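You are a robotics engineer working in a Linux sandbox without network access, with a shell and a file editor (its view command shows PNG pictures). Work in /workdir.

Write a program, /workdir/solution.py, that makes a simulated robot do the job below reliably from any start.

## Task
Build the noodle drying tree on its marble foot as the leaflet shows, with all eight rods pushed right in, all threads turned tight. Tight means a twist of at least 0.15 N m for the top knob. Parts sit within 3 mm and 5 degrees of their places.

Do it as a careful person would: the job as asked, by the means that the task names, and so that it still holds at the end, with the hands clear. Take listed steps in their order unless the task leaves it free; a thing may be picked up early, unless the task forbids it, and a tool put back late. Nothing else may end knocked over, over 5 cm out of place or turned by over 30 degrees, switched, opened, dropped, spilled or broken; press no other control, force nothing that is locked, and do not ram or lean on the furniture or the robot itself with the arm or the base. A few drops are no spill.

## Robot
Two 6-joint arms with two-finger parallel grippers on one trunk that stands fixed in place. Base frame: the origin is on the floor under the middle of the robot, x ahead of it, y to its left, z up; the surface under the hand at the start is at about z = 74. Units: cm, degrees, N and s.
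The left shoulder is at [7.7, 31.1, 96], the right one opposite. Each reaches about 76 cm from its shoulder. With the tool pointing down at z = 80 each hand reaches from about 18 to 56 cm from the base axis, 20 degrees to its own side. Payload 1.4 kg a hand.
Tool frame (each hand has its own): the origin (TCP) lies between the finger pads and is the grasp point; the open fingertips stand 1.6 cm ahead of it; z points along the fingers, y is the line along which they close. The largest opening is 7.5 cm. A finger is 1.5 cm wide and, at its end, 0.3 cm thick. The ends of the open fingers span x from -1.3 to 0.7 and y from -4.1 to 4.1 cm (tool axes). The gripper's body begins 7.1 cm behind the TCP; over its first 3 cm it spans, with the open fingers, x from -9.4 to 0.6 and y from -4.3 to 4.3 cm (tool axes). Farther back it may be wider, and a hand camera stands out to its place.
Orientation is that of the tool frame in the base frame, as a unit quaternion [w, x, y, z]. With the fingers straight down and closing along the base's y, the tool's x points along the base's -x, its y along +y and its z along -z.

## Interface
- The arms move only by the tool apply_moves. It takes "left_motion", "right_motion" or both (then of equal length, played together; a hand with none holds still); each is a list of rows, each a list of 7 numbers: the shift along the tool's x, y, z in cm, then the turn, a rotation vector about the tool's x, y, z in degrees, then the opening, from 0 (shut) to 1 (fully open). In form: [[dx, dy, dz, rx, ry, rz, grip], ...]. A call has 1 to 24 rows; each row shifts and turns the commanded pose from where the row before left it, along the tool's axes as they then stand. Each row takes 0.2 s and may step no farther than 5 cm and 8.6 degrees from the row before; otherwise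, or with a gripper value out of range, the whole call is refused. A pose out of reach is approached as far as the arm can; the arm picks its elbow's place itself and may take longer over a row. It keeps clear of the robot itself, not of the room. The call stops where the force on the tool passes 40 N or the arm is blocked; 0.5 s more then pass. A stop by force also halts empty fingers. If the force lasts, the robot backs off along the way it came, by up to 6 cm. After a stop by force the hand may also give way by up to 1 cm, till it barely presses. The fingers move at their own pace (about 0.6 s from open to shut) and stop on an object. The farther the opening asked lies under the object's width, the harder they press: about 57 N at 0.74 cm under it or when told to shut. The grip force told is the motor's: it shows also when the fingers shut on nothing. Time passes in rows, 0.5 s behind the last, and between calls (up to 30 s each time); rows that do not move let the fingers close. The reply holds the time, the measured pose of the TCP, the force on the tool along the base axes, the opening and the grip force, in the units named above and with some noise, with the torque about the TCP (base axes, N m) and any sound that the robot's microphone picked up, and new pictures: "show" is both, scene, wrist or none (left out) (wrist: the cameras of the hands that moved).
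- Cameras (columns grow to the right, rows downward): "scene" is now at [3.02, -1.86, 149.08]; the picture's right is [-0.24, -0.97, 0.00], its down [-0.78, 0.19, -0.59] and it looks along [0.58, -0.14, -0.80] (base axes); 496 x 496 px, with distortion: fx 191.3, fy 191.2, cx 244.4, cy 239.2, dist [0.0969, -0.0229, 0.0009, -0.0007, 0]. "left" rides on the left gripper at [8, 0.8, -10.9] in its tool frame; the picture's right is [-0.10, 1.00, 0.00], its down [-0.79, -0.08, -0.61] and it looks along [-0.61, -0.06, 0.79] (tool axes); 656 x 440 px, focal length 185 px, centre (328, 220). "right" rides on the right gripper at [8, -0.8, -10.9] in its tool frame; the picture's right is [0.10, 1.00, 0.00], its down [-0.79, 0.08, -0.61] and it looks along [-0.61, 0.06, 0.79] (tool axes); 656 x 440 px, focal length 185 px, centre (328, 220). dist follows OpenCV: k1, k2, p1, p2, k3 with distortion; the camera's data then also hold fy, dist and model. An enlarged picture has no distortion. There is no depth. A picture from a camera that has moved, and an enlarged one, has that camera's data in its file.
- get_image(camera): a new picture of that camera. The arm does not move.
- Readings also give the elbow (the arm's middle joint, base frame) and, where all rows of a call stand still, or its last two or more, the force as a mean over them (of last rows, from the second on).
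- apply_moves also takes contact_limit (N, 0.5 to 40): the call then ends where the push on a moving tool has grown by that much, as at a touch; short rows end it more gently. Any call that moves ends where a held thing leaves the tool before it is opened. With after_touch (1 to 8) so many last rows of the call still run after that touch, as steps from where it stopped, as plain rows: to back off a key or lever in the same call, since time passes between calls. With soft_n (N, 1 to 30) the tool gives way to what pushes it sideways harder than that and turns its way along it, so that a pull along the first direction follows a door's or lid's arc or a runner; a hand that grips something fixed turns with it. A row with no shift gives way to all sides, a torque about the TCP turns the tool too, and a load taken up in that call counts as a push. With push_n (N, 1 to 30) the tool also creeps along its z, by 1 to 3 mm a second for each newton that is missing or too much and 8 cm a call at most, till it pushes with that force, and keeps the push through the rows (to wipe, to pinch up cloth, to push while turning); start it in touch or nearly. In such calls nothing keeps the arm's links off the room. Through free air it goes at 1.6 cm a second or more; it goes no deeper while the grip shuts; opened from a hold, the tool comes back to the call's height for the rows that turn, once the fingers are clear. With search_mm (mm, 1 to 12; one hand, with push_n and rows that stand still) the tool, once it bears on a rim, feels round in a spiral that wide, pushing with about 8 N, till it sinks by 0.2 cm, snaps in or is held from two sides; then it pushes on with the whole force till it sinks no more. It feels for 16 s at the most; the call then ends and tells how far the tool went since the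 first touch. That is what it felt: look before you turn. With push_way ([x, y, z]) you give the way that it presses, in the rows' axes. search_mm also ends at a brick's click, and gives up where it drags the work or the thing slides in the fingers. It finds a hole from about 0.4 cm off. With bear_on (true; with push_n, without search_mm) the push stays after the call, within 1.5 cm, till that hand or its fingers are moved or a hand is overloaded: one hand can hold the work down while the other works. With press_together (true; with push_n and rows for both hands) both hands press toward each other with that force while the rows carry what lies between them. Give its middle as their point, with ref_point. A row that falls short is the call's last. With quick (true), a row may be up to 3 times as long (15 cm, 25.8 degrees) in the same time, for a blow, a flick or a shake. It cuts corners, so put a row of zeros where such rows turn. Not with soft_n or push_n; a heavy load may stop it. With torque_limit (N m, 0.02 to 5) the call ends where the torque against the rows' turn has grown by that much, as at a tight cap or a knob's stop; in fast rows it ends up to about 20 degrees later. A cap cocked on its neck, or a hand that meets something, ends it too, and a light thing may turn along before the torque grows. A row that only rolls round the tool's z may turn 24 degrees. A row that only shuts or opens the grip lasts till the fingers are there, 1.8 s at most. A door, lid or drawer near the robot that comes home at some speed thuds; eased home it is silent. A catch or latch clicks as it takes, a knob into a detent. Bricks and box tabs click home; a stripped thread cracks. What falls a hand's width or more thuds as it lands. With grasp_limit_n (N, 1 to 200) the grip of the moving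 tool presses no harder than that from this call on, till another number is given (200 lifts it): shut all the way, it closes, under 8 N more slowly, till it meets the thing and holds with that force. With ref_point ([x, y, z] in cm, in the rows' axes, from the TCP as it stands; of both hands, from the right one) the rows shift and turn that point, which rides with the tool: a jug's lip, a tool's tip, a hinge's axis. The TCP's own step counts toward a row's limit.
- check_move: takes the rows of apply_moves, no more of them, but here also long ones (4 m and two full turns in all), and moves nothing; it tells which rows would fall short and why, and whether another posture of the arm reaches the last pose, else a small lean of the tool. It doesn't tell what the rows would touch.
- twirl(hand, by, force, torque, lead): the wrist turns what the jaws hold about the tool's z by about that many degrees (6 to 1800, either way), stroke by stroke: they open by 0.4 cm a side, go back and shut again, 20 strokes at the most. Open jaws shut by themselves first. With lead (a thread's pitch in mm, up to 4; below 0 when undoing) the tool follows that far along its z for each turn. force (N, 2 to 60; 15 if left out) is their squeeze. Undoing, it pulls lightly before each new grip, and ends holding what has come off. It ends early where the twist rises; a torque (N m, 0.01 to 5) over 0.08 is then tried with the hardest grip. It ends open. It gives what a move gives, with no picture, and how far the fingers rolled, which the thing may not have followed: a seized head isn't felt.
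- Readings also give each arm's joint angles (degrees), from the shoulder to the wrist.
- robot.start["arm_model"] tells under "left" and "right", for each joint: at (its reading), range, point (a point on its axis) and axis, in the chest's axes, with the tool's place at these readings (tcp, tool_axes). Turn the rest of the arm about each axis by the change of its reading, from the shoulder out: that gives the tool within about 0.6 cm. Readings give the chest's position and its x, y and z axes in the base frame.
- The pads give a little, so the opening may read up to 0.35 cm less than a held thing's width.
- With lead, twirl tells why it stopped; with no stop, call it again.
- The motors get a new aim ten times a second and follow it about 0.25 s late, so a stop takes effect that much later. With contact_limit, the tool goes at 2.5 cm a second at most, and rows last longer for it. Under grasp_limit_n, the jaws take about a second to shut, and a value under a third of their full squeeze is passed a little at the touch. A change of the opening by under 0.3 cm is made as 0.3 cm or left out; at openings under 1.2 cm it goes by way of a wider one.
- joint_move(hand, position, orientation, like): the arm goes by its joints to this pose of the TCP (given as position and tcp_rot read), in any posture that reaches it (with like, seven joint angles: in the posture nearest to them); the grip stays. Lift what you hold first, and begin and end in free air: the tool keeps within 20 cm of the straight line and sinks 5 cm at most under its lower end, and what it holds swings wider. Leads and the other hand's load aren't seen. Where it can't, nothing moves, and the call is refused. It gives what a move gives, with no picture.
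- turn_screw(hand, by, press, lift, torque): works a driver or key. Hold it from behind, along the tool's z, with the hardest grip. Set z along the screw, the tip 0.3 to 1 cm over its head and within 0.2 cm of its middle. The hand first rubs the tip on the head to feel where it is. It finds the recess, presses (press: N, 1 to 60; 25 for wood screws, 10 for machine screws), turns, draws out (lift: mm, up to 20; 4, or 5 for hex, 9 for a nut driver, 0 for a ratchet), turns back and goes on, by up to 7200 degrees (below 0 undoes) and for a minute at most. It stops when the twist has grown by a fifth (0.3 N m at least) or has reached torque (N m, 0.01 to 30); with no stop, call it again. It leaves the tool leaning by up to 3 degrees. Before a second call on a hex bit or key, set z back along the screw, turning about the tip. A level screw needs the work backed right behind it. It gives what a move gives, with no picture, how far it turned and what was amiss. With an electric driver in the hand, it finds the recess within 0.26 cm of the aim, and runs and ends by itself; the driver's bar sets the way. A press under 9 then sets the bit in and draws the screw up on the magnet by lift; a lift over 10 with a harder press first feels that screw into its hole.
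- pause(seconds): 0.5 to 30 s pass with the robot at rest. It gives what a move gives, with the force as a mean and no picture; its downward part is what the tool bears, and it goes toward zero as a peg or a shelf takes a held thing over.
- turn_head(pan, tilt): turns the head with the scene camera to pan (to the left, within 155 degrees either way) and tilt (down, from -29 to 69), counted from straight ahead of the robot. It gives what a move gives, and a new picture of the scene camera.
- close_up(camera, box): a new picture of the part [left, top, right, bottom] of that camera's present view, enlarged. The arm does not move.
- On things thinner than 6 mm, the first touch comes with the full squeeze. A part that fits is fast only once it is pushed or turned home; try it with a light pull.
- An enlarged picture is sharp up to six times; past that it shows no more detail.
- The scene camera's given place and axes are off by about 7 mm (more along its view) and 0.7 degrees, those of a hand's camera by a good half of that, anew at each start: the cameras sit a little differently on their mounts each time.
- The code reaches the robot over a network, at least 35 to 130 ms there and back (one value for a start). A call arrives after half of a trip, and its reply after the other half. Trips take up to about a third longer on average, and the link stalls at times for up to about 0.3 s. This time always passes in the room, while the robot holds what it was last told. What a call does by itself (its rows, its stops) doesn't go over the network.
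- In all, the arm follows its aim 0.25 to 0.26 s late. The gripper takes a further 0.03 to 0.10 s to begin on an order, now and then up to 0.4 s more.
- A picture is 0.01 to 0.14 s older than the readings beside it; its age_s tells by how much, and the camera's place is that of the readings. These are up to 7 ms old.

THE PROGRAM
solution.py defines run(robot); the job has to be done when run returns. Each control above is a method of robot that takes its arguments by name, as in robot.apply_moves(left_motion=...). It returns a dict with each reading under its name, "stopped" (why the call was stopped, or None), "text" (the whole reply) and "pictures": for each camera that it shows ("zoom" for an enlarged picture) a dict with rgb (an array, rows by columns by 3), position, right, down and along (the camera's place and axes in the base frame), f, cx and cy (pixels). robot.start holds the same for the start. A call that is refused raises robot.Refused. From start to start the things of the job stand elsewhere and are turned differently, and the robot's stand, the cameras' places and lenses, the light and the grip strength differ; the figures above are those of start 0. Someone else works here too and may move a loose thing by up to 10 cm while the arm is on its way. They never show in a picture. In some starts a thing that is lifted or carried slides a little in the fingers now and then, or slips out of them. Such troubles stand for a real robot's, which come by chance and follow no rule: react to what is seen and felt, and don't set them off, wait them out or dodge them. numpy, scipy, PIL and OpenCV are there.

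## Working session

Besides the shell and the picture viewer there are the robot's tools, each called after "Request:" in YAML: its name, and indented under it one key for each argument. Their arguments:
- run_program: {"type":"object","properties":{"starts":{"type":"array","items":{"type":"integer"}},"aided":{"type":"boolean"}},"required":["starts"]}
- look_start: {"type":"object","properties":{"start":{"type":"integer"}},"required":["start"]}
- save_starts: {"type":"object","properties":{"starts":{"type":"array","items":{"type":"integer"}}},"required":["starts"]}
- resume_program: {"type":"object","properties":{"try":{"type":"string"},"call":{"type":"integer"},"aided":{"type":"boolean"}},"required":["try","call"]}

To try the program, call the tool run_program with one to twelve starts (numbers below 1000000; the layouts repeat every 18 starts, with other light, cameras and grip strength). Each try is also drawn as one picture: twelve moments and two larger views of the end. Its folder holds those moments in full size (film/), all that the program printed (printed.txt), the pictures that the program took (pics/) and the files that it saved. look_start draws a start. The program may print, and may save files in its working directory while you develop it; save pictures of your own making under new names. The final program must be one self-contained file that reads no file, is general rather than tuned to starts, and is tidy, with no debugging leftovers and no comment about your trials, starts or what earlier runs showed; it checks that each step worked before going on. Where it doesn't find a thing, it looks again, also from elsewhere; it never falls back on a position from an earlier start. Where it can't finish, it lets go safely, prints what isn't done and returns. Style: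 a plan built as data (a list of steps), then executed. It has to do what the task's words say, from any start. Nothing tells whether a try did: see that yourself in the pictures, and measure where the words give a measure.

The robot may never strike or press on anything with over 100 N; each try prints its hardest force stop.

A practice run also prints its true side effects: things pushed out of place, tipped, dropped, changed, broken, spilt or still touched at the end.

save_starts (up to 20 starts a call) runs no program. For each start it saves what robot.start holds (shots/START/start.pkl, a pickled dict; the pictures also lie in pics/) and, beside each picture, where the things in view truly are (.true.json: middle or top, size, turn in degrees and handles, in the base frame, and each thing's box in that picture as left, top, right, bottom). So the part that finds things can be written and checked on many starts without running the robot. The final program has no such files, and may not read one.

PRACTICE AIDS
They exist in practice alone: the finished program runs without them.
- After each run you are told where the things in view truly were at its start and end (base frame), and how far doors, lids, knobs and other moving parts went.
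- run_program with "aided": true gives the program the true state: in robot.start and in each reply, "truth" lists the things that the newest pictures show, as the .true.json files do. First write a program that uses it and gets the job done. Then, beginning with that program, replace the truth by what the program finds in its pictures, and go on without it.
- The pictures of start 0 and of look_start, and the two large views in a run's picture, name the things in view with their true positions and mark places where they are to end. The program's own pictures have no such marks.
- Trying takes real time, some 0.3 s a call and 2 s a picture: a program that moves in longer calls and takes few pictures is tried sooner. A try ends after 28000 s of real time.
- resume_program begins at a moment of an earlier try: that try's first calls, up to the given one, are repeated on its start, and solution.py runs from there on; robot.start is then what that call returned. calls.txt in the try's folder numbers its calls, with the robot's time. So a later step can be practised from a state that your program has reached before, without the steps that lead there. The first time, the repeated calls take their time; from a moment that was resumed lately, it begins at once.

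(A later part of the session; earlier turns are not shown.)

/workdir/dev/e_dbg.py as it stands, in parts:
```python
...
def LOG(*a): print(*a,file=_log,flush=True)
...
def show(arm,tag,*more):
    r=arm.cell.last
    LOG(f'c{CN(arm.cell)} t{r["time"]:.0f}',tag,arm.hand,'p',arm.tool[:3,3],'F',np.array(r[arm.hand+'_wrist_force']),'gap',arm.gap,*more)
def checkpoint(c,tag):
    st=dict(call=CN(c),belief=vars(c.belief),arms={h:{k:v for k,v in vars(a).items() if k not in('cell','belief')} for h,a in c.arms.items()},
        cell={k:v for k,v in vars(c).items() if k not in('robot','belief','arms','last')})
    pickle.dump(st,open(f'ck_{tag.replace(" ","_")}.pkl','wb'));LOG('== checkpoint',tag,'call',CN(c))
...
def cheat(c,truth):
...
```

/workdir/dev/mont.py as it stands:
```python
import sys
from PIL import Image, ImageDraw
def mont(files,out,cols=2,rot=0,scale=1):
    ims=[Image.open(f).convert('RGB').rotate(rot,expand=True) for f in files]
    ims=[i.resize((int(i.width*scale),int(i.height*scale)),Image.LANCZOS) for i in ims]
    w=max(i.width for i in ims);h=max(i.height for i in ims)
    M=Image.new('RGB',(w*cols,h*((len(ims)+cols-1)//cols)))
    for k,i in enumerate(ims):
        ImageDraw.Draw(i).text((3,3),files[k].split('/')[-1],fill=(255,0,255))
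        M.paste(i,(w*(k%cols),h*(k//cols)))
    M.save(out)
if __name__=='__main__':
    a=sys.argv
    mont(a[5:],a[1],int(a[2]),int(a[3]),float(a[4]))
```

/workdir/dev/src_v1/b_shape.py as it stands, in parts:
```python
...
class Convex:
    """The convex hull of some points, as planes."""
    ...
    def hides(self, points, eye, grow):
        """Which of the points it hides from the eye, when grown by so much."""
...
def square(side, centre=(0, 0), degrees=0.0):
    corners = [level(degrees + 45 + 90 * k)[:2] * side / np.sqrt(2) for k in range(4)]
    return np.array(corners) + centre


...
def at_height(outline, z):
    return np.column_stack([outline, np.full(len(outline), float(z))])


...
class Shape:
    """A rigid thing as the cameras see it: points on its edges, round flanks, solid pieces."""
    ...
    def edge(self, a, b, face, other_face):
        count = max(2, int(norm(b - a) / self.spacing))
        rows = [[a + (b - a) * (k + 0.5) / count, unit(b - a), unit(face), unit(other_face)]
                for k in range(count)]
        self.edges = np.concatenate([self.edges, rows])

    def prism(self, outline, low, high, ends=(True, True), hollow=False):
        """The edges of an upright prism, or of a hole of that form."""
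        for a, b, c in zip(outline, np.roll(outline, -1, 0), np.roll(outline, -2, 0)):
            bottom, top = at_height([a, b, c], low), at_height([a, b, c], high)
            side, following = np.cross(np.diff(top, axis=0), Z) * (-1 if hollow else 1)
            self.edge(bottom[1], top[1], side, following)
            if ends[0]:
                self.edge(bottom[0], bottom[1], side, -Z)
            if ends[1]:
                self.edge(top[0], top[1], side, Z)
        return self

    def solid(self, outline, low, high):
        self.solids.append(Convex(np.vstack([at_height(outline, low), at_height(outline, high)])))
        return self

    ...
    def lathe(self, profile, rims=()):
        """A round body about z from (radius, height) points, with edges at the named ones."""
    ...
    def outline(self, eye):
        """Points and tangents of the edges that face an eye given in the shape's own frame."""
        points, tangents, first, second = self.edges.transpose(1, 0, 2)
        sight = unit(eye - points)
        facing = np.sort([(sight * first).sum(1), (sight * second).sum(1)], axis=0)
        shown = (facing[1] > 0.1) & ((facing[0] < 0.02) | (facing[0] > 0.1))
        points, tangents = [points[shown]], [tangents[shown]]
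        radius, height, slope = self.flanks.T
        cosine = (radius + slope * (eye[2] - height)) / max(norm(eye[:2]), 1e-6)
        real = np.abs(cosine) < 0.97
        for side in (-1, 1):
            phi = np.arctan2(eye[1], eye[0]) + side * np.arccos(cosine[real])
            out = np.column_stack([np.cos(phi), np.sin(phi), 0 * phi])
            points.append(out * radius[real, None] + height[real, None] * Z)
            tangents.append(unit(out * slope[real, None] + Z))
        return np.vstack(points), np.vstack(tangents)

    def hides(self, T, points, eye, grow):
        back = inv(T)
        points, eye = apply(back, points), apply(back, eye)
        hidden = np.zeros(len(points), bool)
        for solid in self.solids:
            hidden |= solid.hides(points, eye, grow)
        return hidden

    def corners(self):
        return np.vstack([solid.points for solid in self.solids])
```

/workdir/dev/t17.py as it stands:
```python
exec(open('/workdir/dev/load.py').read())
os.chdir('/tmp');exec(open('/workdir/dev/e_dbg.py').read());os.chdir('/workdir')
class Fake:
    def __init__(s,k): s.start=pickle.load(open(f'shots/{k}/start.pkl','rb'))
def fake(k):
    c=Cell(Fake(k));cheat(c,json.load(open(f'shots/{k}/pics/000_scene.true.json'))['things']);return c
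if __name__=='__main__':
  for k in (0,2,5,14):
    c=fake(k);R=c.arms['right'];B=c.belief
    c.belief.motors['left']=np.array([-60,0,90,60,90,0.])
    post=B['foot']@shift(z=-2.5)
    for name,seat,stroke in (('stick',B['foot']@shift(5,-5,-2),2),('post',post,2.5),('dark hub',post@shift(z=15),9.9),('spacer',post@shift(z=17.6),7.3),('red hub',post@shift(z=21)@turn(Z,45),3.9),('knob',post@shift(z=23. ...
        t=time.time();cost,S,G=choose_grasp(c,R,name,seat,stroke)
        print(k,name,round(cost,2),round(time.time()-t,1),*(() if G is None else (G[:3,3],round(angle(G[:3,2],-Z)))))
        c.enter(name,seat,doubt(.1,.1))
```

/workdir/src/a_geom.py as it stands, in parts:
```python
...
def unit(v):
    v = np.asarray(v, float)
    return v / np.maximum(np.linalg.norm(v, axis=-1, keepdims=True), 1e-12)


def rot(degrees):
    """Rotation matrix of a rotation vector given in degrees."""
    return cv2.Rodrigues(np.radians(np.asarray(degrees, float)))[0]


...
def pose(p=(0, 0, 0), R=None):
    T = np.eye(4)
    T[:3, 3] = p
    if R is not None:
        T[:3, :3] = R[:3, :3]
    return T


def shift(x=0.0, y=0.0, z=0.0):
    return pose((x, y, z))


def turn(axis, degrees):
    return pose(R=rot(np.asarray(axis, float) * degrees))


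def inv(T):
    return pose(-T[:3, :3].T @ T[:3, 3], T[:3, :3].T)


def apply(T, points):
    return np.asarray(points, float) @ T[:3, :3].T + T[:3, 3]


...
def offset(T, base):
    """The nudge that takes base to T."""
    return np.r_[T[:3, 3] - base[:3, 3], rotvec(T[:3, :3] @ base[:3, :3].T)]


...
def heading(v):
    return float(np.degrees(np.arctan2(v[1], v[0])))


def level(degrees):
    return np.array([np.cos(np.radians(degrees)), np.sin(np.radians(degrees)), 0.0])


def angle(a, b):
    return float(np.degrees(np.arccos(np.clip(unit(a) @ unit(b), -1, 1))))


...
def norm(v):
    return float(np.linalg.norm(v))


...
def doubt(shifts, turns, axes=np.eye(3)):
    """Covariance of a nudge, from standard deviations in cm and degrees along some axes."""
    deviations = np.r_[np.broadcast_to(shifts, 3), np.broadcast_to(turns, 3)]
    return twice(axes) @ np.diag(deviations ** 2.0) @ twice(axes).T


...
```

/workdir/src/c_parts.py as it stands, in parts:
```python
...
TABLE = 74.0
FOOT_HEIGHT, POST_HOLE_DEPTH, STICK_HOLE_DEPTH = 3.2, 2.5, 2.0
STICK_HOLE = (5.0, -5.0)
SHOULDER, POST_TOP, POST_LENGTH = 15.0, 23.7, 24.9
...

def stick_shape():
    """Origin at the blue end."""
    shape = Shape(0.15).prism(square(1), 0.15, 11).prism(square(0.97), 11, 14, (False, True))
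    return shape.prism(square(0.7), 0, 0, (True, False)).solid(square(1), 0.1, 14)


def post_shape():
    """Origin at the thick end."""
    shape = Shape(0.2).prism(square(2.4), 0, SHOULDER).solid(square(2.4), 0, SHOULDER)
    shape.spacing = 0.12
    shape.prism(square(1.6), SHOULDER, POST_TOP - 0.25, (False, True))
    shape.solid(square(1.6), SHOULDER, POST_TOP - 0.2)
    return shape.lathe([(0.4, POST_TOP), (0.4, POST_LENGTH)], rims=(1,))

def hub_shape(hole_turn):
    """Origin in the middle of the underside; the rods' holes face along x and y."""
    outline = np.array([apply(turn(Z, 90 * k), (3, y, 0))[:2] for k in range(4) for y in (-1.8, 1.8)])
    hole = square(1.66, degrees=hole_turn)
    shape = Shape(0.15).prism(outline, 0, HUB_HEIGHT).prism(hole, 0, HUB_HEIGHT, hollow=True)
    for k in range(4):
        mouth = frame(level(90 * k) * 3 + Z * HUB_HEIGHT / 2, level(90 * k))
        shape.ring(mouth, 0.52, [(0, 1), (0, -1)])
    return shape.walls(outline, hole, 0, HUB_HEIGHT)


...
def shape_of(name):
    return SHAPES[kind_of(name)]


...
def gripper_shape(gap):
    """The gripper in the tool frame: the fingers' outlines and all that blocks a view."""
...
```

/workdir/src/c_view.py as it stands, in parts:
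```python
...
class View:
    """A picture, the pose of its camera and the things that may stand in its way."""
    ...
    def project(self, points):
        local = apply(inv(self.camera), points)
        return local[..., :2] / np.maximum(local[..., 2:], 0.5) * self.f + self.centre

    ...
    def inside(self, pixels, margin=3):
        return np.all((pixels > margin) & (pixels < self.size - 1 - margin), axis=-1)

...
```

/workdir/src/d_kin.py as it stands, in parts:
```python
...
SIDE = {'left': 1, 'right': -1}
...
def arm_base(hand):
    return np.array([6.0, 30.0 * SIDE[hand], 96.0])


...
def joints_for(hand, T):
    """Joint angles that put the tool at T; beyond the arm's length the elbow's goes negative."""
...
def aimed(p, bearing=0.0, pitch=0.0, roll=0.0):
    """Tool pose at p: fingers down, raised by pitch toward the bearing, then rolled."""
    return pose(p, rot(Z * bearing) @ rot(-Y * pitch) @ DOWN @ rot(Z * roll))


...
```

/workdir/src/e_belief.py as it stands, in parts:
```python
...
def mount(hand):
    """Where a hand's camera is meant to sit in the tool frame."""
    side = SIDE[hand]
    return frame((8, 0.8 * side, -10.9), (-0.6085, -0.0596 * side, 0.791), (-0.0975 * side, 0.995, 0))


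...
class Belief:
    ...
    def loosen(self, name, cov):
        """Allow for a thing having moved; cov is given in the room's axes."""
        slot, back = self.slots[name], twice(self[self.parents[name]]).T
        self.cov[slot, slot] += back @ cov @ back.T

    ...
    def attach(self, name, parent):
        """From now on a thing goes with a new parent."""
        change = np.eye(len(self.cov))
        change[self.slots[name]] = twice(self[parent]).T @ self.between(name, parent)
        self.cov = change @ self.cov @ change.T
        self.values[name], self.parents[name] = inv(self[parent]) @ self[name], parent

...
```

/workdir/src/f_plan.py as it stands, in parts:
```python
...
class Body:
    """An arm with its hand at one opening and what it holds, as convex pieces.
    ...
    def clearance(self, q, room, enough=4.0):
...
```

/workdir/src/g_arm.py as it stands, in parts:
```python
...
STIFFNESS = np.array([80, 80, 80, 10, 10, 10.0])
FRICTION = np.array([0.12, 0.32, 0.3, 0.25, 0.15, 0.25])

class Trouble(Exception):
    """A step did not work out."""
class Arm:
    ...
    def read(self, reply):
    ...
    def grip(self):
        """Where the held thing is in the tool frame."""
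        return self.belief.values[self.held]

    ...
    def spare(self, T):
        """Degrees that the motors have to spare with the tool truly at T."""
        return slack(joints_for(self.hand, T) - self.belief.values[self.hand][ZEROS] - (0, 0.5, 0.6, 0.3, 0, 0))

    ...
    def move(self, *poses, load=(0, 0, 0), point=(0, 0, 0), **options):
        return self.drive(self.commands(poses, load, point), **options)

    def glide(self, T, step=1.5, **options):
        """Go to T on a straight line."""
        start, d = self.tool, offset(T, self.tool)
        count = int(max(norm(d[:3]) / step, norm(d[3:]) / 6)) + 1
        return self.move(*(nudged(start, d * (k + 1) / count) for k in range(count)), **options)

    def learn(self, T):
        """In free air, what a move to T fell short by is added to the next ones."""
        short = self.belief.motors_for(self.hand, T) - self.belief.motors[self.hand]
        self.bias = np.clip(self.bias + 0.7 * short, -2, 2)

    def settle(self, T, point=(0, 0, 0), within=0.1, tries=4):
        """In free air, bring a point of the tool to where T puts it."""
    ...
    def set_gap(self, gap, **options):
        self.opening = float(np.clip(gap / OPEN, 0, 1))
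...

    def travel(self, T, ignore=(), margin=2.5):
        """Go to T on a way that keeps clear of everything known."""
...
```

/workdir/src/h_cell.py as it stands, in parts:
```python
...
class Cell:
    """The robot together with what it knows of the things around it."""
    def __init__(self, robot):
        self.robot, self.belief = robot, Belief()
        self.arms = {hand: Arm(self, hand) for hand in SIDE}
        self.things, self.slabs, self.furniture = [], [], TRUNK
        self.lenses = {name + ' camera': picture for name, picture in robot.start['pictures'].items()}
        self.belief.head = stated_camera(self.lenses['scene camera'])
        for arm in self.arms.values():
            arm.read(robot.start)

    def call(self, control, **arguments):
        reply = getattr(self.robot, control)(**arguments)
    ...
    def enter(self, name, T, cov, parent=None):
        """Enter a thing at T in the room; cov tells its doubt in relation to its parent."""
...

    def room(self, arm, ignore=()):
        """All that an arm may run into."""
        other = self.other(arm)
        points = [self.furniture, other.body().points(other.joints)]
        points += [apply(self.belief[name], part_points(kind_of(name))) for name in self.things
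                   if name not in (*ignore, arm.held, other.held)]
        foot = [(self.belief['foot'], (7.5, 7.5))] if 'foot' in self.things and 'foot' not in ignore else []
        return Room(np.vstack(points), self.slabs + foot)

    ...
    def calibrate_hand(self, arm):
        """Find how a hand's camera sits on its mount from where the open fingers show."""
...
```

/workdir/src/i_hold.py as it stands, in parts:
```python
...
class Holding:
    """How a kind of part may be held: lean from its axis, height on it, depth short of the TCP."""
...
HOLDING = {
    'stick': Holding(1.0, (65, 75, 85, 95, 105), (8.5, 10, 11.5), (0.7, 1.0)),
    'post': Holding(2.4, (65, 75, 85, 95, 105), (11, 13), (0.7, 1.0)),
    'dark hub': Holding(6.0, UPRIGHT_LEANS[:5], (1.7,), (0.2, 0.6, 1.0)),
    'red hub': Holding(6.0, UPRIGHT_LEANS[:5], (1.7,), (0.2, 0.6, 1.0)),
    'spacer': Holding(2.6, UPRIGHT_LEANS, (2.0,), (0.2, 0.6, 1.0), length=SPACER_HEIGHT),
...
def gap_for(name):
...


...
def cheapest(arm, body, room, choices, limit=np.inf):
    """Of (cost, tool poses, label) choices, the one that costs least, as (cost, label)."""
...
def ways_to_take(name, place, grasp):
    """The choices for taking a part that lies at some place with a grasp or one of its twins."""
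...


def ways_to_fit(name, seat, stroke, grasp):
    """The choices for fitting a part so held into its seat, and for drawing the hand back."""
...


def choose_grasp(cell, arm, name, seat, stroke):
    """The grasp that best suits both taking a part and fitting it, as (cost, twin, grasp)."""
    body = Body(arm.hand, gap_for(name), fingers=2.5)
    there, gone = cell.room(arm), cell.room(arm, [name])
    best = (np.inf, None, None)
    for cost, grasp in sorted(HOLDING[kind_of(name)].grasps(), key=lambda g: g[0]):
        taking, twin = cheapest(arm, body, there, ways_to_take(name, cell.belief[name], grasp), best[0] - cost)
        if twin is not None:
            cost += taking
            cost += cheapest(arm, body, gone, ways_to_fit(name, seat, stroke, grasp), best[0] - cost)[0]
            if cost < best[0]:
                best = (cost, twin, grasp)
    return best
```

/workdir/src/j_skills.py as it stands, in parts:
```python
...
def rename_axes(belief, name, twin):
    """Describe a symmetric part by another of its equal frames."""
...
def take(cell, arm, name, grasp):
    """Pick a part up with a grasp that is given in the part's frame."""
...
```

```bash
cd /workdir && python3 - <<'E'
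p='/workdir/src/b_shape.py';s=open(p).read()
s=s.replace('''    def solid(self, outline, low, high):''','''    def tower(self, profile):
        """A square body about z from (side, height) points."""
        rings = [at_height(square(side), z) for side, z in profile]
        bands = [np.cross(np.roll(a, -1, 0) - a, b - a) for a, b in zip(rings, rings[1:])]
        faces = [[-Z] * 4] + bands + [[Z] * 4]
        for k, ring in enumerate(rings):
            for j in range(4):
                self.edge(ring[j], ring[(j + 1) % 4], faces[k][j], faces[k + 1][j])
        for a, b, band in zip(rings, rings[1:], bands):
            if b[0, 2] > a[0, 2]:
                self.solids.append(Convex(np.vstack([a, b])))
                for j in range(4):
                    self.edge(a[j], b[j], band[j - 1], band[j])
        return self

    def solid(self, outline, low, high):''')
s=s.replace("shown = (facing[1] > 0.1) & ((facing[0] < 0.02) | (facing[0] > 0.1))","""creased = (first * second).sum(1) < 0.85
        shown = (facing[1] > 0.1) & ((facing[0] < 0.02) | ((facing[0] > 0.1) & creased))""")
open(p,'w').write(s)
p='/workdir/src/c_parts.py';s=open(p).read()
a=s.index('def stick_shape');b=s.index('def hub_shape')
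s=s[:a]+'''def stick_shape():
    """Origin at the blue end."""
    return Shape(0.12).tower([(0.7, 0), (1, 0.4), (1, 14)]).prism(square(1), 11.1, 11.1, (True, False))


def post_shape():
    """Origin at the thick end."""
    profile = [(2.4, 0), (2.4, SHOULDER), (1.6, SHOULDER), (1.6, POST_TOP - 0.3), (1.2, POST_TOP)]
    return Shape(0.15).tower(profile).lathe([(0.4, POST_TOP), (0.4, POST_LENGTH)], rims=(1,))


'''+s[b:]
s=s.replace("3.2, 2.5, 2.0","3.2, 2.5, 2.2")
open(p,'w').write(s)
p='/workdir/src/b_shape.py';s=open(p).read()
s=s.replace('''            side, following = np.cross(np.diff(top, axis=0), Z) * (-1 if hollow else 1)
            self.edge(bottom[1], top[1], side, following)
''','''            side, following = np.cross(np.diff(top, axis=0), Z) * (-1 if hollow else 1)
            if high > low:
                self.edge(bottom[1], top[1], side, following)
''')
open(p,'w').write(s)
p='/workdir/src/g_arm.py';s=open(p).read()
s=s.replace("self.bias + 0.7 * short","self.bias + 0.4 * short")
s=s.replace("FRICTION = np.array([0.12, 0.32, 0.3, 0.25, 0.15, 0.25])","FRICTION = np.array([0.07, 0.33, 0.14, 0.15, 0.17, 0.27])")
open(p,'w').write(s)
p='/workdir/src/h_cell.py';s=open(p).read()
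s=s.replace('''    def room(self, arm, ignore=()):
        """All that an arm may run into."""
        other = self.other(arm)
        points = [self.furniture, other.body().points(other.joints)]
''','''    def room(self, arm, ignore=()):
        """All that an arm may run into."""
        other = self.other(arm)
        points = [self.furniture] + ([] if other.hand in ignore else [other.body().points(other.joints)])
''')
open(p,'w').write(s)
p='/workdir/src/i_hold.py';s=open(p).read()
s=s.replace("'stick': Holding(1.0, (65, 75, 85, 95, 105), (8.5, 10, 11.5), (0.7, 1.0)),","'stick': Holding(1.0, (65, 58, 75, 85, 95, 105), (8, 7, 9.5, 11), (0.7, 1.0)),")
s=s.replace("'post': Holding(2.4, (65, 75, 85, 95, 105), (11, 13), (0.7, 1.0)),","'post': Holding(2.4, (65, 58, 75, 85, 95, 105), (9, 8, 10.5, 12, 13.5), (0.7, 1.0)),")
s=s.replace("there, gone = cell.room(arm), cell.room(arm, [name])","other = cell.other(arm).hand\n    there, gone = cell.room(arm, [other]), cell.room(arm, [other, name])")
open(p,'w').write(s)
E
cat > src/i_watch.py <<'E'
# ---------------------------------------------------------------- looking with a free hand

def rest_pose(hand):
    bearing = 65 * SIDE[hand]
    return aimed(arm_base(hand) + level(bearing) * 29 + 2 * Z, bearing, 15)


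def rest(arm):
    if norm(offset(rest_pose(arm.hand), arm.tool)[:3]) > 3:
        arm.travel(rest_pose(arm.hand))


def vantages(arm, point, distances):
    """Tool poses from which the hand's camera has the point in view, clear of the fingers."""
    camera, bearing = mount(arm.hand)[:3, 3], heading(point - arm_base(arm.hand))
    for distance, pitch, swing, aside in itertools.product(
            distances, range(0, 91, 15), range(-75, 76, 15), (0, -28, 28)):
        ahead = camera + distance * rot(X * aside) @ rot(Y * -14) @ Z
        yield aimed(point, bearing + swing, pitch) @ pose(-ahead)


def watch(cell, arm, points, dislike, skip=(), distances=(24, 31), stay=0.3):
    """Bring a free hand to where its camera sees the points; dislike prices a line of sight."""
    middle, screens = points.mean(axis=0), cell.screens(None, [*skip, arm.hand])
    body, room, choices = arm.body(), cell.room(arm), []
    for k, T in enumerate([arm.tool, *vantages(arm, middle, distances)]):
        if arm.spare(T) > 3:
            eye = View(cell.lenses[arm.camera], T @ cell.belief.values[arm.camera])
            if eye.inside(eye.project(points), 25).all():
                sight = middle - eye.camera[:3, 3]
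                cost = dislike(unit(sight)) + norm(sight) / 25 + 2.5 * np.exp(-(arm.spare(T) - 2) / 7)
                choices.append((cost - stay * (k == 0), k, T, eye.camera[:3, 3]))
    best = (np.inf, None, None)
    for cost, k, T, eye in sorted(choices, key=lambda c: c[:2]):
        if cost < best[0] and body.clearance(joints_for(arm.hand, T), room) > (2.5 if k else 1.5):
            hidden = np.zeros(len(points), bool)
            for shape, place, grow in screens + [(gripper_shape(round(arm.gap, 1)), T, 0.1)]:
                hidden |= shape.hides(place, points, eye, grow + 0.3)
            best = min(best, (cost + 3 * hidden.mean(), k, T), key=lambda c: c[0])
    if best[1]:
        arm.travel(best[2])
    return best[1] is not None


def across(*directions):
    """Prices a line of sight by how little it runs across the given directions."""
    return lambda sight: sum(2 * (sight @ unit(d)) ** 2 for d in directions)


def along(direction):
    return lambda sight: 3 * (1 - sight @ unit(direction))
E
python3 - <<'E'
p='/workdir/src/h_cell.py';s=open(p).read()
s=s.replace('''        for arm in self.arms.values():
            screens.append((gripper_shape(round(arm.gap, 1)), arm.tool, 0.12 if arm.camera == camera else 0.5))
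''','''        for arm in self.arms.values():
            if arm.hand not in skip:
                screens.append((gripper_shape(round(arm.gap, 1)), arm.tool, 0.12 if arm.camera == camera else 0.4))
''')
open(p,'w').write(s)
E
cat > src/k_fit.py <<'E'
# ---------------------------------------------------------------- fitting a held part

class Fitting:
    """A held part on its way into its seat. Heights count back along the seat's z axis."""

    def __init__(self, cell, arm, step):
        self.cell, self.arm, self.belief, self.step = cell, arm, cell.belief, step
        self.name, self.helper = arm.held, cell.other(arm)
        body = Body(arm.hand, gap_for(self.name), fingers=2.5)
        seat = self.belief[step.base] @ step.seat
        choices = ways_to_fit(self.name, seat, step.stroke, inv(arm.grip))
        twin = cheapest(arm, body, cell.room(arm, [self.helper.hand]), choices)[1]
        if twin is None:
            raise Trouble(f'the {self.name} is held so that it cannot be fitted')
        self.place = step.seat @ twin

    @property
    def seat(self):
        return self.belief[self.step.base] @ self.place

    @property
    def tip(self):
        return self.arm.grip[:3, 3]

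    def at(self, height, wiggle=np.eye(4)):
        return self.seat @ shift(z=height) @ wiggle @ inv(self.arm.grip)

    def miss(self):
        return offset(inv(self.seat) @ self.belief[self.name], np.eye(4))

    def height(self):
        return self.miss()[2]

    def look(self, camera, close):
        mouth = apply(self.seat, [(0, 0, self.step.stroke + d) for d in (-0.7, 1.5)])
        points = mouth if close else np.vstack([mouth, apply(self.belief[self.name], shape_of(self.name).corners())])
        return self.cell.look(camera, self.step.base, self.name, points=points, margin=self.step.margin)

    def line_up(self):
        """Bring the part just before the mouth, seen from both hands."""
        arm, stroke = self.arm, self.step.stroke
        arm.travel(self.at(stroke + 2.5))
        self.belief.loosen(self.name, doubt((0.15, 0.01, 0.15), (0.1, 1.5, 0.1), arm.tool))
        self.look(arm.camera, False)
        arm.glide(self.at(stroke + 1.0))
        mouth = apply(self.seat, [(0, 0, stroke + d) for d in (0, 0.7, 1.4, 2.5)])
        sight = np.cross(np.cross(self.seat[:3, 2], mouth[0] - self.belief[arm.camera][:3, 3]), self.seat[:3, 2])
        watch(self.cell, self.helper, mouth, across(sight, 0.5 * self.seat[:3, 2] - 0.2 * sight / norm(sight)),
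              skip=[self.name, self.step.base])
        self.look(self.helper.camera, False)
        arm.settle(self.at(stroke + 0.5), self.tip, within=0.15)
        for camera in (arm.camera, self.helper.camera):
            self.look(camera, True)

    def push(self, poses, force):
        self.arm.move(*poses, load=self.seat[:3, :3] @ force, point=self.tip)

    def circle(self, height, radius, twist, turns=2):
        angles = np.arange(6 * turns + 1) * 60
        sizes = np.r_[np.linspace(0.6, 1, len(angles) - 1), 0]
        return [self.at(height, pose(level(a) * radius * s, rot(Z * twist * s * np.sin(np.radians(a / 2)))))
                for a, s in zip(angles, sizes)]

    def enter_straight(self):
        """Lead a part in by its chamfer; tell whether it went in."""
        stroke, lead = self.step.stroke, self.step.lead
        self.arm.settle(self.at(stroke + 0.3), self.tip, within=0.1)
        self.push([self.at(h) for h in np.arange(stroke, stroke - lead - 0.3, -0.2)], -0.5 * Z)
        for force, radius in ((2, 0.2), (4, 0.35)):
            if self.height() < stroke - lead:
                break
            self.push(self.circle(self.height() - 0.4, radius, 2), -force * Z)
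        return self.height() < stroke - lead

    def enter_tilted(self):
        """Dip one corner of a sharp square end into the hole, slide it home and right the part."""
        stroke, half = self.step.stroke, HOLDING[self.name].width / np.sqrt(2)

        def tilted(way, degrees, inset, height):
            wiggle = pose(way * (half - inset), rot(np.cross(Z, way) * degrees)) @ pose(-way * half)
            return self.at(stroke + height, wiggle)

        ways = [level(45 + 90 * k) for k in range(4)]
        choices = [(0.0, [tilted(way, 9, 0.5, -0.4)], way) for way in ways]
        room = self.cell.room(self.arm, [self.step.base])
        way = cheapest(self.arm, Body(self.arm.hand, self.arm.gap), room, choices)[1]
        if way is None:
            return self.enter_straight()
        self.arm.glide(tilted(way, 9, 0.5, 0.4))
        self.arm.settle(tilted(way, 9, 0.5, 0.3), self.tip, within=0.12)
        self.push([tilted(way, 9, 0.5, h) for h in (0.1, -0.1, -0.3, -0.3)], -0.5 * Z)
        self.push([tilted(way, 9, inset, -0.35) for inset in (0.3, 0.1, -0.1, -0.1)], 2 * way - Z)
        self.push([tilted(way, a, -0.1, -0.9 + a / 20) for a in np.arange(8, -1.5, -1)], 2 * way - 3 * Z)
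        if self.height() > stroke - self.step.lead:
            self.push(self.circle(self.height() - 0.4, 0.15, 2), -4 * Z)
        return self.height() < stroke - self.step.lead

    def slide_home(self, most):
        """Push on, harder where it sticks, till the part stands under the full force."""
        force = 1.0
        for _ in range(30):
            before = self.height()
            stride = float(np.clip(before - 0.2, 0.4, 1.8))
            poses = [self.at(before - d) for d in np.linspace(0, stride, 5)[1:]]
            if force > 3 and before > 0.3:
                poses += self.circle(before - stride, 0.15, 1.5, turns=1)
            self.push(poses, -force * Z)
            if before - self.height() > 0.4 * stride + 0.1:
                force = max(1.0, force - 2)
            elif force < most:
                force = min(most, force + 3)
            else:
                break
        self.arm.move(self.at(max(self.height(), -0.1)))

    def let_go(self):
        arm, belief = self.arm, self.belief
        belief.attach(self.name, self.step.base)
        arm.held = None
        arm.set_gap(gap_for(self.name))
        belief.loosen(self.name, doubt(0.1, 1.0))
        arm.glide(arm.tool @ shift(z=-3.5))
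E
cat > src/l_steps.py <<'E'
@dataclass
class Step:
    part: str
    base: str
    seat: np.ndarray
    stroke: float
    lead: float
    force: float
    margin: float = 2.0


PLAN = [Step('stick', 'foot', shift(*STICK_HOLE, -STICK_HOLE_DEPTH), STICK_HOLE_DEPTH, 0.8, 7),
        Step('post', 'foot', shift(z=-POST_HOLE_DEPTH), POST_HOLE_DEPTH, 0.6, 10, 2.6),
        Step('dark hub', 'post', shift(z=SHOULDER), POST_LENGTH - SHOULDER, 2.0, 7, 3.8),
        Step('spacer', 'post', shift(z=SHOULDER + 2.6), POST_LENGTH - SHOULDER - 2.6, 2.0, 7, 2.4),
        Step('red hub', 'post', shift(z=SHOULDER + 6) @ turn(Z, 45), POST_LENGTH - SHOULDER - 6, 2.0, 7, 3.8),
        Step('knob', 'post', shift(z=SHOULDER + 8.6), POST_LENGTH - SHOULDER - 8.6, 0.2, 4, 2.4)]
E
cat > dev/e6.py <<'E'
_push=Fitting.push
def _p(self,poses,force):
    _push(self,poses,force);show(self.arm,f'push {force.round(1)} n{len(poses)}',self.miss())
Fitting.push=_p
def calib(c,A):
    B=c.belief;LOG(c.calibrate_hand(A));F=B['foot'][:3,3];be=heading(F-arm_base(A.hand))
    for d,dz,pit,roll in ((0,14,20,0),(40,9,50,0),(-40,9,50,0)):
        A.travel(aimed(F+dz*Z,be+d,pit,roll));c.look(A.camera,'foot')
    rest(A)
def do(c,step):
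    R=c.arms['right'];B=c.belief;name=step.part
    t=time.time();cost,S,G=choose_grasp(c,R,name,B[step.base]@step.seat,step.stroke);LOG(name,cost,time.time()-t,G[:3,3],angle(G[:3,2],-Z))
    rename_axes(B,name,S);take(c,R,name,G);show(R,'taken');rest(c.other(R))
    f=Fitting(c,R,step);f.line_up();show(R,'lined',f.miss(),'doubt',np.sqrt(np.diag(B.doubt(name,step.base))),'grip',offset(R.grip,inv(G)))
    checkpoint(c,name+' lined')
    if name=='knob': return
    for k in range(3):
        if (f.enter_tilted if name=='post' else f.enter_straight)(): break
        f.look(f.helper.camera,True);R.glide(f.at(step.stroke+.6));B.loosen(name,doubt((.1,.01,.1),(.1,1,.1),R.tool))
        for cam in (R.camera,f.helper.camera): f.look(cam,True)
    else: raise Trouble('no entry')
    f.slide_home(step.force);f.let_go()
    for cam in (R.camera,f.helper.camera): c.look(cam,step.base,name)
    LOG('rel',offset(B.values[name],f.place));checkpoint(c,name)
def main(robot):
    c=Cell(robot);R=c.arms['right'];L=c.arms['left'];B=c.belief
    cheat(c,robot.start['truth'])
    rest(R);calib(c,L);calib(c,R);checkpoint(c,'foot')
    for step in PLAN: do(c,step)
E
dev/mk.sh dev/e_common.py dev/e_dbg.py dev/e6.py; python3 dev/t17.py
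```

```text
0 stick 1.67 0.2 [-0.97  0.   11.26] 75
0 post 4.63 0.2 [-0.91  0.   13.92] 65
0 dark hub 2.01 0.1 [-0.71  0.    2.41] 45
0 spacer 1.1 0.1 [-0.71  0.    2.71] 45
0 red hub 1.07 0.1 [-0.71  0.    2.41] 45
0 knob 1.1 0.8 [-0.57  0.    2.67] 45
2 stick 1.32 0.2 [-0.68  0.   11.18] 75
2 post 3.43 0.2 [-0.91  0.   13.92] 65
2 dark hub inf 0.1
2 spacer 1.06 0.1 [-0.71  0.    2.71] 45
2 red hub 1.78 0.1 [-0.14  0.    1.84] 45
2 knob 1.13 0.6 [-0.28  0.    2.38] 45
5 stick 0.85 0.2 [-0.63  0.   11.3 ] 65
5 post 1.87 0.3 [-0.91  0.   13.92] 65
5 dark hub 4.44 0.1 [-0.71  0.    2.41] 45
5 spacer inf 0.1
5 red hub inf 0.0
5 knob 1.59 0.4 [-0.57  0.    2.67] 45
14 stick 0.61 0.1 [-0.63  0.    8.3 ] 65
14 post 3.56 0.3 [-0.91  0.   13.92] 65
14 dark hub 2.02 0.1 [-0.82  0.    2.27] 55
14 spacer 1.42 0.1 [-0.71  0.    2.71] 45
14 red hub 1.34 0.1 [-0.14  0.    1.84] 45
14 knob 1.36 0.7 [-0.57  0.    2.67] 45
```

```bash
cd /workdir && cat > dev/t19.py <<'E'
__name__='x';exec(open('/workdir/dev/t17.py').read())
import sys
def diag(k,name,grasps):
    c=fake(k);R=c.arms['right'];B=c.belief
    for st in PLAN:
        if st.part==name: break
        c.enter(st.part,B[st.base]@st.seat,doubt(.1,.1))
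    body=Body('right',gap_for(name),fingers=2.5);there,gone=c.room(R,['left']),c.room(R,['left',name])
    for h,lean,d in grasps:
        G=shift(z=h)@aimed((0,0,0),0,lean)@shift(z=-d)
        f=lambda ch,room:[(round(min(R.spare(T) for T in ps)),round(min(body.clearance(joints_for('right',T),room) for T in ps),1),joints_for('right',ps[0]).round().astype(int).tolist()) for _,ps,_ in ch if min(R.spare(T) for T in ps)>-6]
        print(k,name,h,lean,'take',f(ways_to_take(name,B[name],G),there),'put',f(ways_to_fit(name,B[st.base]@st.seat,st.stroke,G),gone))
diag(2,'post',[(9,65,.7),(9,58,.7),(13.5,65,1)])
diag(14,'post',[(9,65,.7),(9,75,.7),(13.5,65,1)])
diag(2,'dark hub',[(1.7,l,.6) for l in (15,25,35,45,55)])
diag(5,'red hub',[(1.7,l,.6) for l in (15,25,35,45,55)])
diag(5,'spacer',[(2,l,.6) for l in (15,25,35,45,55)])
E
python3 dev/t19.py
```

```text
2 post 9 65 take [(32, 1.2, [-3, 47, 98, 37, 65, 86])] put [(38, -1.0, [47, 20, 129, -33, 98, 4])]
2 post 9 58 take [(33, 0.2, [-6, 50, 97, 37, 58, 84])] put [(45, -0.9, [47, 19, 122, -19, 97, 4])]
2 post 13.5 65 take [(32, 0.7, [-10, 48, 95, 42, 65, 79])] put [(40, 1.4, [48, 12, 125, -22, 98, 4])]
14 post 9 65 take [(14, 1.2, [-8, 66, 60, 58, 65, 81])] put [(43, -1.0, [42, 28, 115, -26, 112, 11]), (10, -1.0, [21, 60, 49, 65, 25, -83])]
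14 post 9 75 take [(15, 2.5, [-5, 62, 62, 57, 75, 85])] put [(29, -0.9, [43, 31, 123, -47, 114, 7]), (3, -0.9, [19, 62, 51, 63, 15, -85])]
14 post 13.5 65 take [(10, 1.0, [-13, 69, 53, 64, 66, 76])] put [(42, 1.4, [42, 22, 112, -16, 112, 11]), (4, 1.4, [21, 60, 37, 77, 25, -83])]
2 dark hub 1.7 15 take [(32, -0.9, [39, 13, 144, 8, 89, -4]), (23, 0.2, [38, 16, 138, 27, 75, -95]), (32, -0.5, [39, 15, 139, 24, 105, 86])] put []
2 dark hub 1.7 25 take [(21, -1.6, [38, 7, 154, -6, 88, -4]), (15, 1.2, [31, 18, 136, 31, 66, -103]), (24, -1.4, [46, 17, 139, 26, 115, 94])] put []
2 dark hub 1.7 35 take [(11, -1.2, [37, 5, 165, -24, 87, -5]), (6, 1.7, [25, 23, 133, 37, 57, -112]), (16, -1.2, [53, 20, 136, 30, 124, 102])] put [(15, -0.0, [46, 29, 58, 58, 94, 6])]
2 dark hub 1.7 45 take [(2, -1.1, [36, 9, 174, -48, 85, -5]), (-4, -0.0, [19, 29, 127, 45, 50, -122]), (6, -1.1, [59, 26, 133, 37, 133, 112])] put [(25, 0.8, [46, 18, 79, 39, 95, 5])]
2 dark hub 1.7 55 take [(-6, -3.3, [35, 34, 181, -90, 83, -5])] put [(33, 1.9, [47, 10, 95, 20, 97, 5])]
5 red hub 1.7 15 take [(4, -1.0, [41, 12, 144, 30, 76, -114]), (27, -0.3, [42, 9, 148, 17, 104, 67]), (24, -0.6, [42, 7, 151, 8, 84, -23])] put []
5 red hub 1.7 25 take [(-5, -0.9, [34, 17, 139, 37, 69, -123]), (24, -1.3, [50, 8, 151, 15, 114, 74]), (15, -1.2, [38, 1, 160, -4, 79, -25])] put []
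5 red hub 1.7 35 take [(23, -1.1, [58, 9, 152, 14, 125, 82]), (7, -1.2, [33, -1, 169, -19, 72, -27])] put [(4, 2.6, [51, 41, 38, 66, 86, -5])]
5 red hub 1.7 45 take [(24, -2.9, [66, 14, 152, 16, 135, 92]), (-1, -2.0, [27, 4, 177, -39, 64, -29])] put [(19, 3.1, [50, 26, 67, 42, 85, -5])]
5 red hub 1.7 55 take [(13, -3.8, [73, 22, 148, 22, 144, 105])] put [(28, 3.6, [50, 18, 85, 22, 84, -4])]
5 spacer 2 15 take [(14, -1.1, [0, -5, 161, 25, 105, 95]), (9, 0.2, [-1, -10, 166, 8, 91, 4]), (14, -0.5, [-2, -5, 162, 23, 75, -87])] put []
5 spacer 2 25 take [(10, -1.0, [11, 0, 159, 29, 114, 108]), (0, -0.3, [0, -21, 175, 1, 92, 4]), (15, -0.6, [-14, -2, 161, 26, 65, -100])] put []
5 spacer 2 35 take [(-3, -0.5, [21, 8, 154, 35, 121, 121]), (5, -0.7, [-25, 5, 157, 31, 57, -113])] put []
5 spacer 2 45 take [] put [(9, 1.5, [59, 38, 46, 62, 121, 37])]
5 spacer 2 55 take [] put [(19, 2.0, [61, 28, 67, 42, 128, 34]), (12, 1.9, [40, 36, 52, 57, 44, -47])]
```

Request:
run_program:
  starts: [0,2]
  aided: true

```text
start 0: the program ran to its end; ended at 6 s after 3 calls; force stops 0; side effects: none; picture: runs/012_start0/film.png
truly, at the start (base frame, cm): marble foot middle [48.9, -7.3, 75.6], turned -95.0 degrees; noodle post middle [53.1, -34.9, 76.2], turned -95.0 degrees; dark hub middle [36.0, -29.0, 76.3], turned 134.0 degrees; hub spacer middle [34.2, -48.2, 76.7], turned -55.0 degrees; red hub middle [31.3, -39.2, 76.3], turned -179.0 degrees; drying rod middle [32.1, 20.7, 76.3], turned -5.0 degrees; drying rod middle [35.5, 20.4, 76.3], turned -5.0 degrees; drying rod middle [38.9, 20.1, 76.3], turned -5.0 degrees; drying rod middle [42.3, 19.8, 76.3], turned -5.0 degrees; drying rod middle [45.7, 19.6, 76.3], turned -5.0 degrees; drying rod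 middle [49.1, 19.3, 76.3], turned -5.0 degrees; drying rod middle [52.5, 19.0, 76.3], turned -5.0 degrees; drying rod middle [55.8, 18.7, 76.3], turned -5.0 degrees; lifting stick middle [47.6, -33.6, 76.3], turned 142.0 degrees; top knob middle [48.1, -45.8, 76.7], turned -169.0 degrees; post board middle [43.1, -35.1, 74.9], turned -91.0 degrees
truly, at the end (base frame, cm): marble foot middle [48.9, -7.3, 75.6], turned -95.0 degrees; noodle post middle [53.1, -34.9, 76.2], turned -95.0 degrees; dark hub middle [36.0, -29.0, 76.3], turned 134.0 degrees; hub spacer middle [34.2, -48.2, 76.7], turned -55.0 degrees; red hub middle [31.3, -39.2, 76.3], turned -179.0 degrees; drying rod middle [32.1, 20.7, 76.3], turned -5.0 degrees; drying rod middle [35.5, 20.4, 76.3], turned -5.0 degrees; drying rod middle [38.9, 20.1, 76.3], turned -5.0 degrees; drying rod middle [42.3, 19.8, 76.3], turned -5.0 degrees; drying rod middle [45.7, 19.6, 76.3], turned -5.0 degrees; drying rod middle [49.1, 19.3, 76.3], turned -5.0 degrees; drying rod middle [52.5, 19.0, 76.3], turned -5.0 degrees; drying rod middle [55.8, 18.7, 76.3], turned -5.0 degrees; lifting stick middle [47.6, -33.6, 76.3], turned 142.0 degrees; top knob middle [48.1, -45.8, 76.7], turned -169.0 degrees; rod board middle [44.0, 19.7, 75.1], turned -95.0 degrees

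start 2: the program ran to its end; ended at 84 s after 51 calls; force stops 0; side effects: none; picture: runs/012_start2/film.png
truly, at the start (base frame, cm): marble foot middle [40.8, 4.9, 75.6], turned -51.0 degrees; noodle post middle [46.1, -24.4, 76.2], turned -93.0 degrees; dark hub middle [25.6, -14.3, 76.3], turned 43.0 degrees; hub spacer middle [41.7, -39.3, 76.7], turned -21.0 degrees; red hub middle [34.1, -23.2, 76.3], turned 13.0 degrees; drying rod middle [23.1, 28.8, 76.3], turned -1.0 degrees; drying rod middle [26.5, 28.8, 76.3], turned -1.0 degrees; drying rod middle [29.9, 28.7, 76.3], turned -1.0 degrees; drying rod middle [33.2, 28.6, 76.3], turned -1.0 degrees; drying rod middle [36.6, 28.6, 76.3], turned -1.0 degrees; drying rod middle [40.0, 28.5, 76.3], turned -1.0 degrees; drying rod middle [43.4, 28.4, 76.3], turned -1.0 degrees; drying rod middle [46.8, 28.4, 76.3], turned -1.0 degrees; lifting stick middle [40.5, -23.9, 76.3], turned -134.0 degrees; top knob middle [32.2, -37.8, 76.7], turned -110.0 degrees; rod board middle [34.9, 28.6, 75.1], turned -91.0 degrees
truly, at the end (base frame, cm): marble foot middle [40.8, 4.9, 75.6], turned -51.0 degrees; noodle post middle [46.0, -24.4, 76.2], turned -92.0 degrees; dark hub middle [25.6, -14.3, 76.3], turned 43.0 degrees; hub spacer middle [41.7, -39.3, 76.7], turned -21.0 degrees; red hub middle [34.1, -23.2, 76.3], turned 13.0 degrees; drying rod middle [23.1, 28.8, 76.3], turned -1.0 degrees; drying rod middle [26.5, 28.8, 76.3], turned -1.0 degrees; drying rod middle [29.9, 28.7, 76.3], turned -1.0 degrees; drying rod middle [33.2, 28.6, 76.3], turned -1.0 degrees; drying rod middle [36.6, 28.6, 76.3], turned -1.0 degrees; drying rod middle [40.0, 28.5, 76.3], turned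 -1.0 degrees; drying rod middle [43.4, 28.4, 76.3], turned -1.0 degrees; drying rod middle [46.8, 28.4, 76.3], turned -1.0 degrees; lifting stick middle [40.0, -2.2, 82.0], turned 39.0 degrees; top knob middle [32.2, -37.7, 76.7], turned -110.0 degrees; post board middle [36.1, -25.9, 74.9], turned -83.0 degrees
```

```bash
cd /workdir && cat runs/012_start0/dbg.txt | cut -c1-200; grep -v "  fit" runs/012_start2/dbg.txt | cut -c1-200
```

```text
True
  ! c3 None ['left hand out of reach, approached as far as the arm can: row 3 (row 3: joint 4 at its end (1 is at the shoulder); short by 1.2 cm and 1.0 degrees)']
Traceback (most recent call last):
  File "solution.py", line 1543, in run
    try: main(robot)
         ~~~~^^^^^^^
  File "solution.py", line 1573, in main
    rest(R);calib(c,L);calib(c,R);checkpoint(c,'foot')
            ~~~~~^^^^^
  File "solution.py", line 1553, in calib
    A.travel(aimed(F+dz*Z,be+d,pit,roll));c.look(A.camera,'foot')
    ~~~~~~~~^^^^^^^^^^^^^^^^^^^^^^^^^^^^^
  File "solution.py", line 1014, in travel
    raise Trouble(f'the {self.hand} arm was held up: {reply["stopped"]}')
<run_path>.Trouble: the left arm was held up: None
True
True
== checkpoint foot call 19
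stick 1.6244251513011396 0.17783427238464355 [-0.68  0.   11.18] 75.0
c26 t52 taken right p [ 40.48 -28.34  82.29] F [ 2.5 -0.6 -0.9] gap 0.91
c37 t69 lined right p [38.31 -2.87 88.86] F [-0.5 -0.4 -0.1] gap 0.91 [ 0.15  0.02  2.86  0.26 -0.44 -0.05] doubt [0.02 0.02 0.01 0.2  0.17 0.27] grip [-0.36 -0.01  0.56  0.11 -0.07  0.04]
== checkpoint stick lined call 37
c41 t74 push [-0.  -0.  -0.5] n6 right p [38.22 -2.87 87.17] F [ 1.3 -0.1  0.1] gap 0.91 [-0.04  0.05  1.16  0.11  0.17  0.04]
c42 t75 push [-0. -0. -1.] n4 right p [38.21 -2.85 86.3 ] F [0.9 0.3 0.8] gap 0.91 [-0.01  0.07  0.3   0.07 -0.02  0.14]
c43 t76 push [-0. -0. -1.] n4 right p [38.21 -2.86 85.94] F [-0.3  0.2  1.8] gap 0.91 [-0.01  0.07 -0.06  0.08 -0.03  0.23]
c44 t78 push [-0. -0. -1.] n4 right p [38.27 -2.87 85.91] F [-1.1 -0.6  4.9] gap 0.91 [ 0.13  0.01 -0.08  0.04 -0.55  0.03]
c45 t79 push [-0. -0. -4.] n4 right p [38.17 -2.88 85.8 ] F [ 0.  -0.2  5.8] gap 0.91 [ 0.01  0.09 -0.19  0.22 -0.35  0.1 ]
c46 t80 push [-0. -0. -7.] n4 right p [38.07 -2.81 85.65] F [-3.3 -3.4 11. ] gap 0.91 [-0.04  0.21 -0.35  0.21 -0.26  0.36]
rel [ 0.03 -0.01 -0.04  0.13  0.18 -0.22]
== checkpoint stick call 51
post 3.082582583252411 0.2311267852783203 [-0.63  0.   13.8 ] 65.0
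Traceback (most recent call last):
  File "solution.py", line 1543, in run
    try: main(robot)
         ~~~~^^^^^^^
  File "solution.py", line 1574, in main
    for step in PLAN: do(c,step)
                      ~~^^^^^^^^
  File "solution.py", line 1558, in do
    rename_axes(B,name,S);take(c,R,name,G);show(R,'taken');rest(c.other(R))
                          ~~~~^^^^^^^^^^^^
  File "solution.py", line 1324, in take
    arm.travel(shift(z=HOVER) @ belief[name] @ grasp)
    ~~~~~~~~~~^^^^^^^^^^^^^^^^^^^^^^^^^^^^^^^^^^^^^^^
  File "solution.py", line 1004, in travel
    raise Trouble(f'no free way for the {self.hand} arm')
<run_path>.Trouble: no free way for the right arm
```

```bash
cd /workdir && grep "  fit" runs/012_start2/dbg.txt | cut -c1-200; python3 dev/mont.py /tmp/a.png 3 180 0.8 runs/012_start2/fit_0{07,08,10,12,14,16}.jpg
```

```text
  fit1 c4 left  foot sup 0.89 n 347 d [-1.16 -0.16 -0.64 -1.41  2.09  0.44]
  fit2 c6 left  foot sup 0.86 n 290 d [-0.13 -0.06  0.01 -0.    0.47  0.29]
  fit3 c8 left  foot sup 0.86 n 307 d [ 0.   -0.02 -0.09  0.02 -0.08 -0.  ]
  fit4 c13 right foot sup 0.72 n 391 d [ 0.21  1.13  0.17  1.43 -1.01 -2.  ]
  fit5 c15 right foot sup 0.87 n 269 d [-0.6   0.    0.03  0.66 -1.56 -0.31]
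  fit6 c17 right foot sup 0.94 n 290 d [-0.33  0.37  0.4   0.86 -0.82 -0.25]
  fit7 c21 right stick sup 0.88 n 263 d [-1.82 -0.37 -0.17 -0.12  0.42  6.63]
  fit8 c23 right stick sup 0.83 n 141 d [-0.19 -0.03 -0.11 -0.05 -0.32  0.23]
  fit9 c28 right foot sup 0.92 n 192 d [ 0.03  0.12  0.26  0.15  0.03 -0.16]
  fit10 c28 right stick sup 0.89 n 101 d [ 0.23  0.16  0.14 -0.84  0.87  0.04]
  fit11 c31 left  foot sup 0.92 n 114 d [ 0.01 -0.16  0.17 -0.35 -0.19 -0.19]
  fit12 c31 left  stick sup 0.93 n 236 d [-0.02 -0.18 -0.04  1.04 -1.28 -0.18]
  fit13 c36 right foot sup 0.80 n 108 d [ 0.   -0.03 -0.02 -0.15  0.05 -0.25]
  fit14 c36 right stick sup 0.85 n 26 d [0.01 0.04 0.02 0.04 0.06 0.03]
  fit15 c37 left  foot sup 0.92 n 95 d [-0.06 -0.01 -0.05 -0.3   0.02  0.22]
  fit16 c37 left  stick sup 0.89 n 86 d [ 0.01 -0.1  -0.02  0.01 -0.01 -0.11]
  fit17 c50 right foot sup 0.84 n 322 d [ 0.12  0.05  0.12  0.19 -0.27 -0.24]
  fit18 c50 right stick sup 0.89 n 115 d [ 0.02  0.03  0.01 -0.37  1.11 -0.06]
  fit19 c51 left  foot sup 0.86 n 193 d [ 0.04 -0.01 -0.    0.    0.03 -0.  ]
  fit20 c51 left  stick sup 0.66 n 307 d [-0.07 -0.1  -0.08  0.43 -0.46 -1.25]
```

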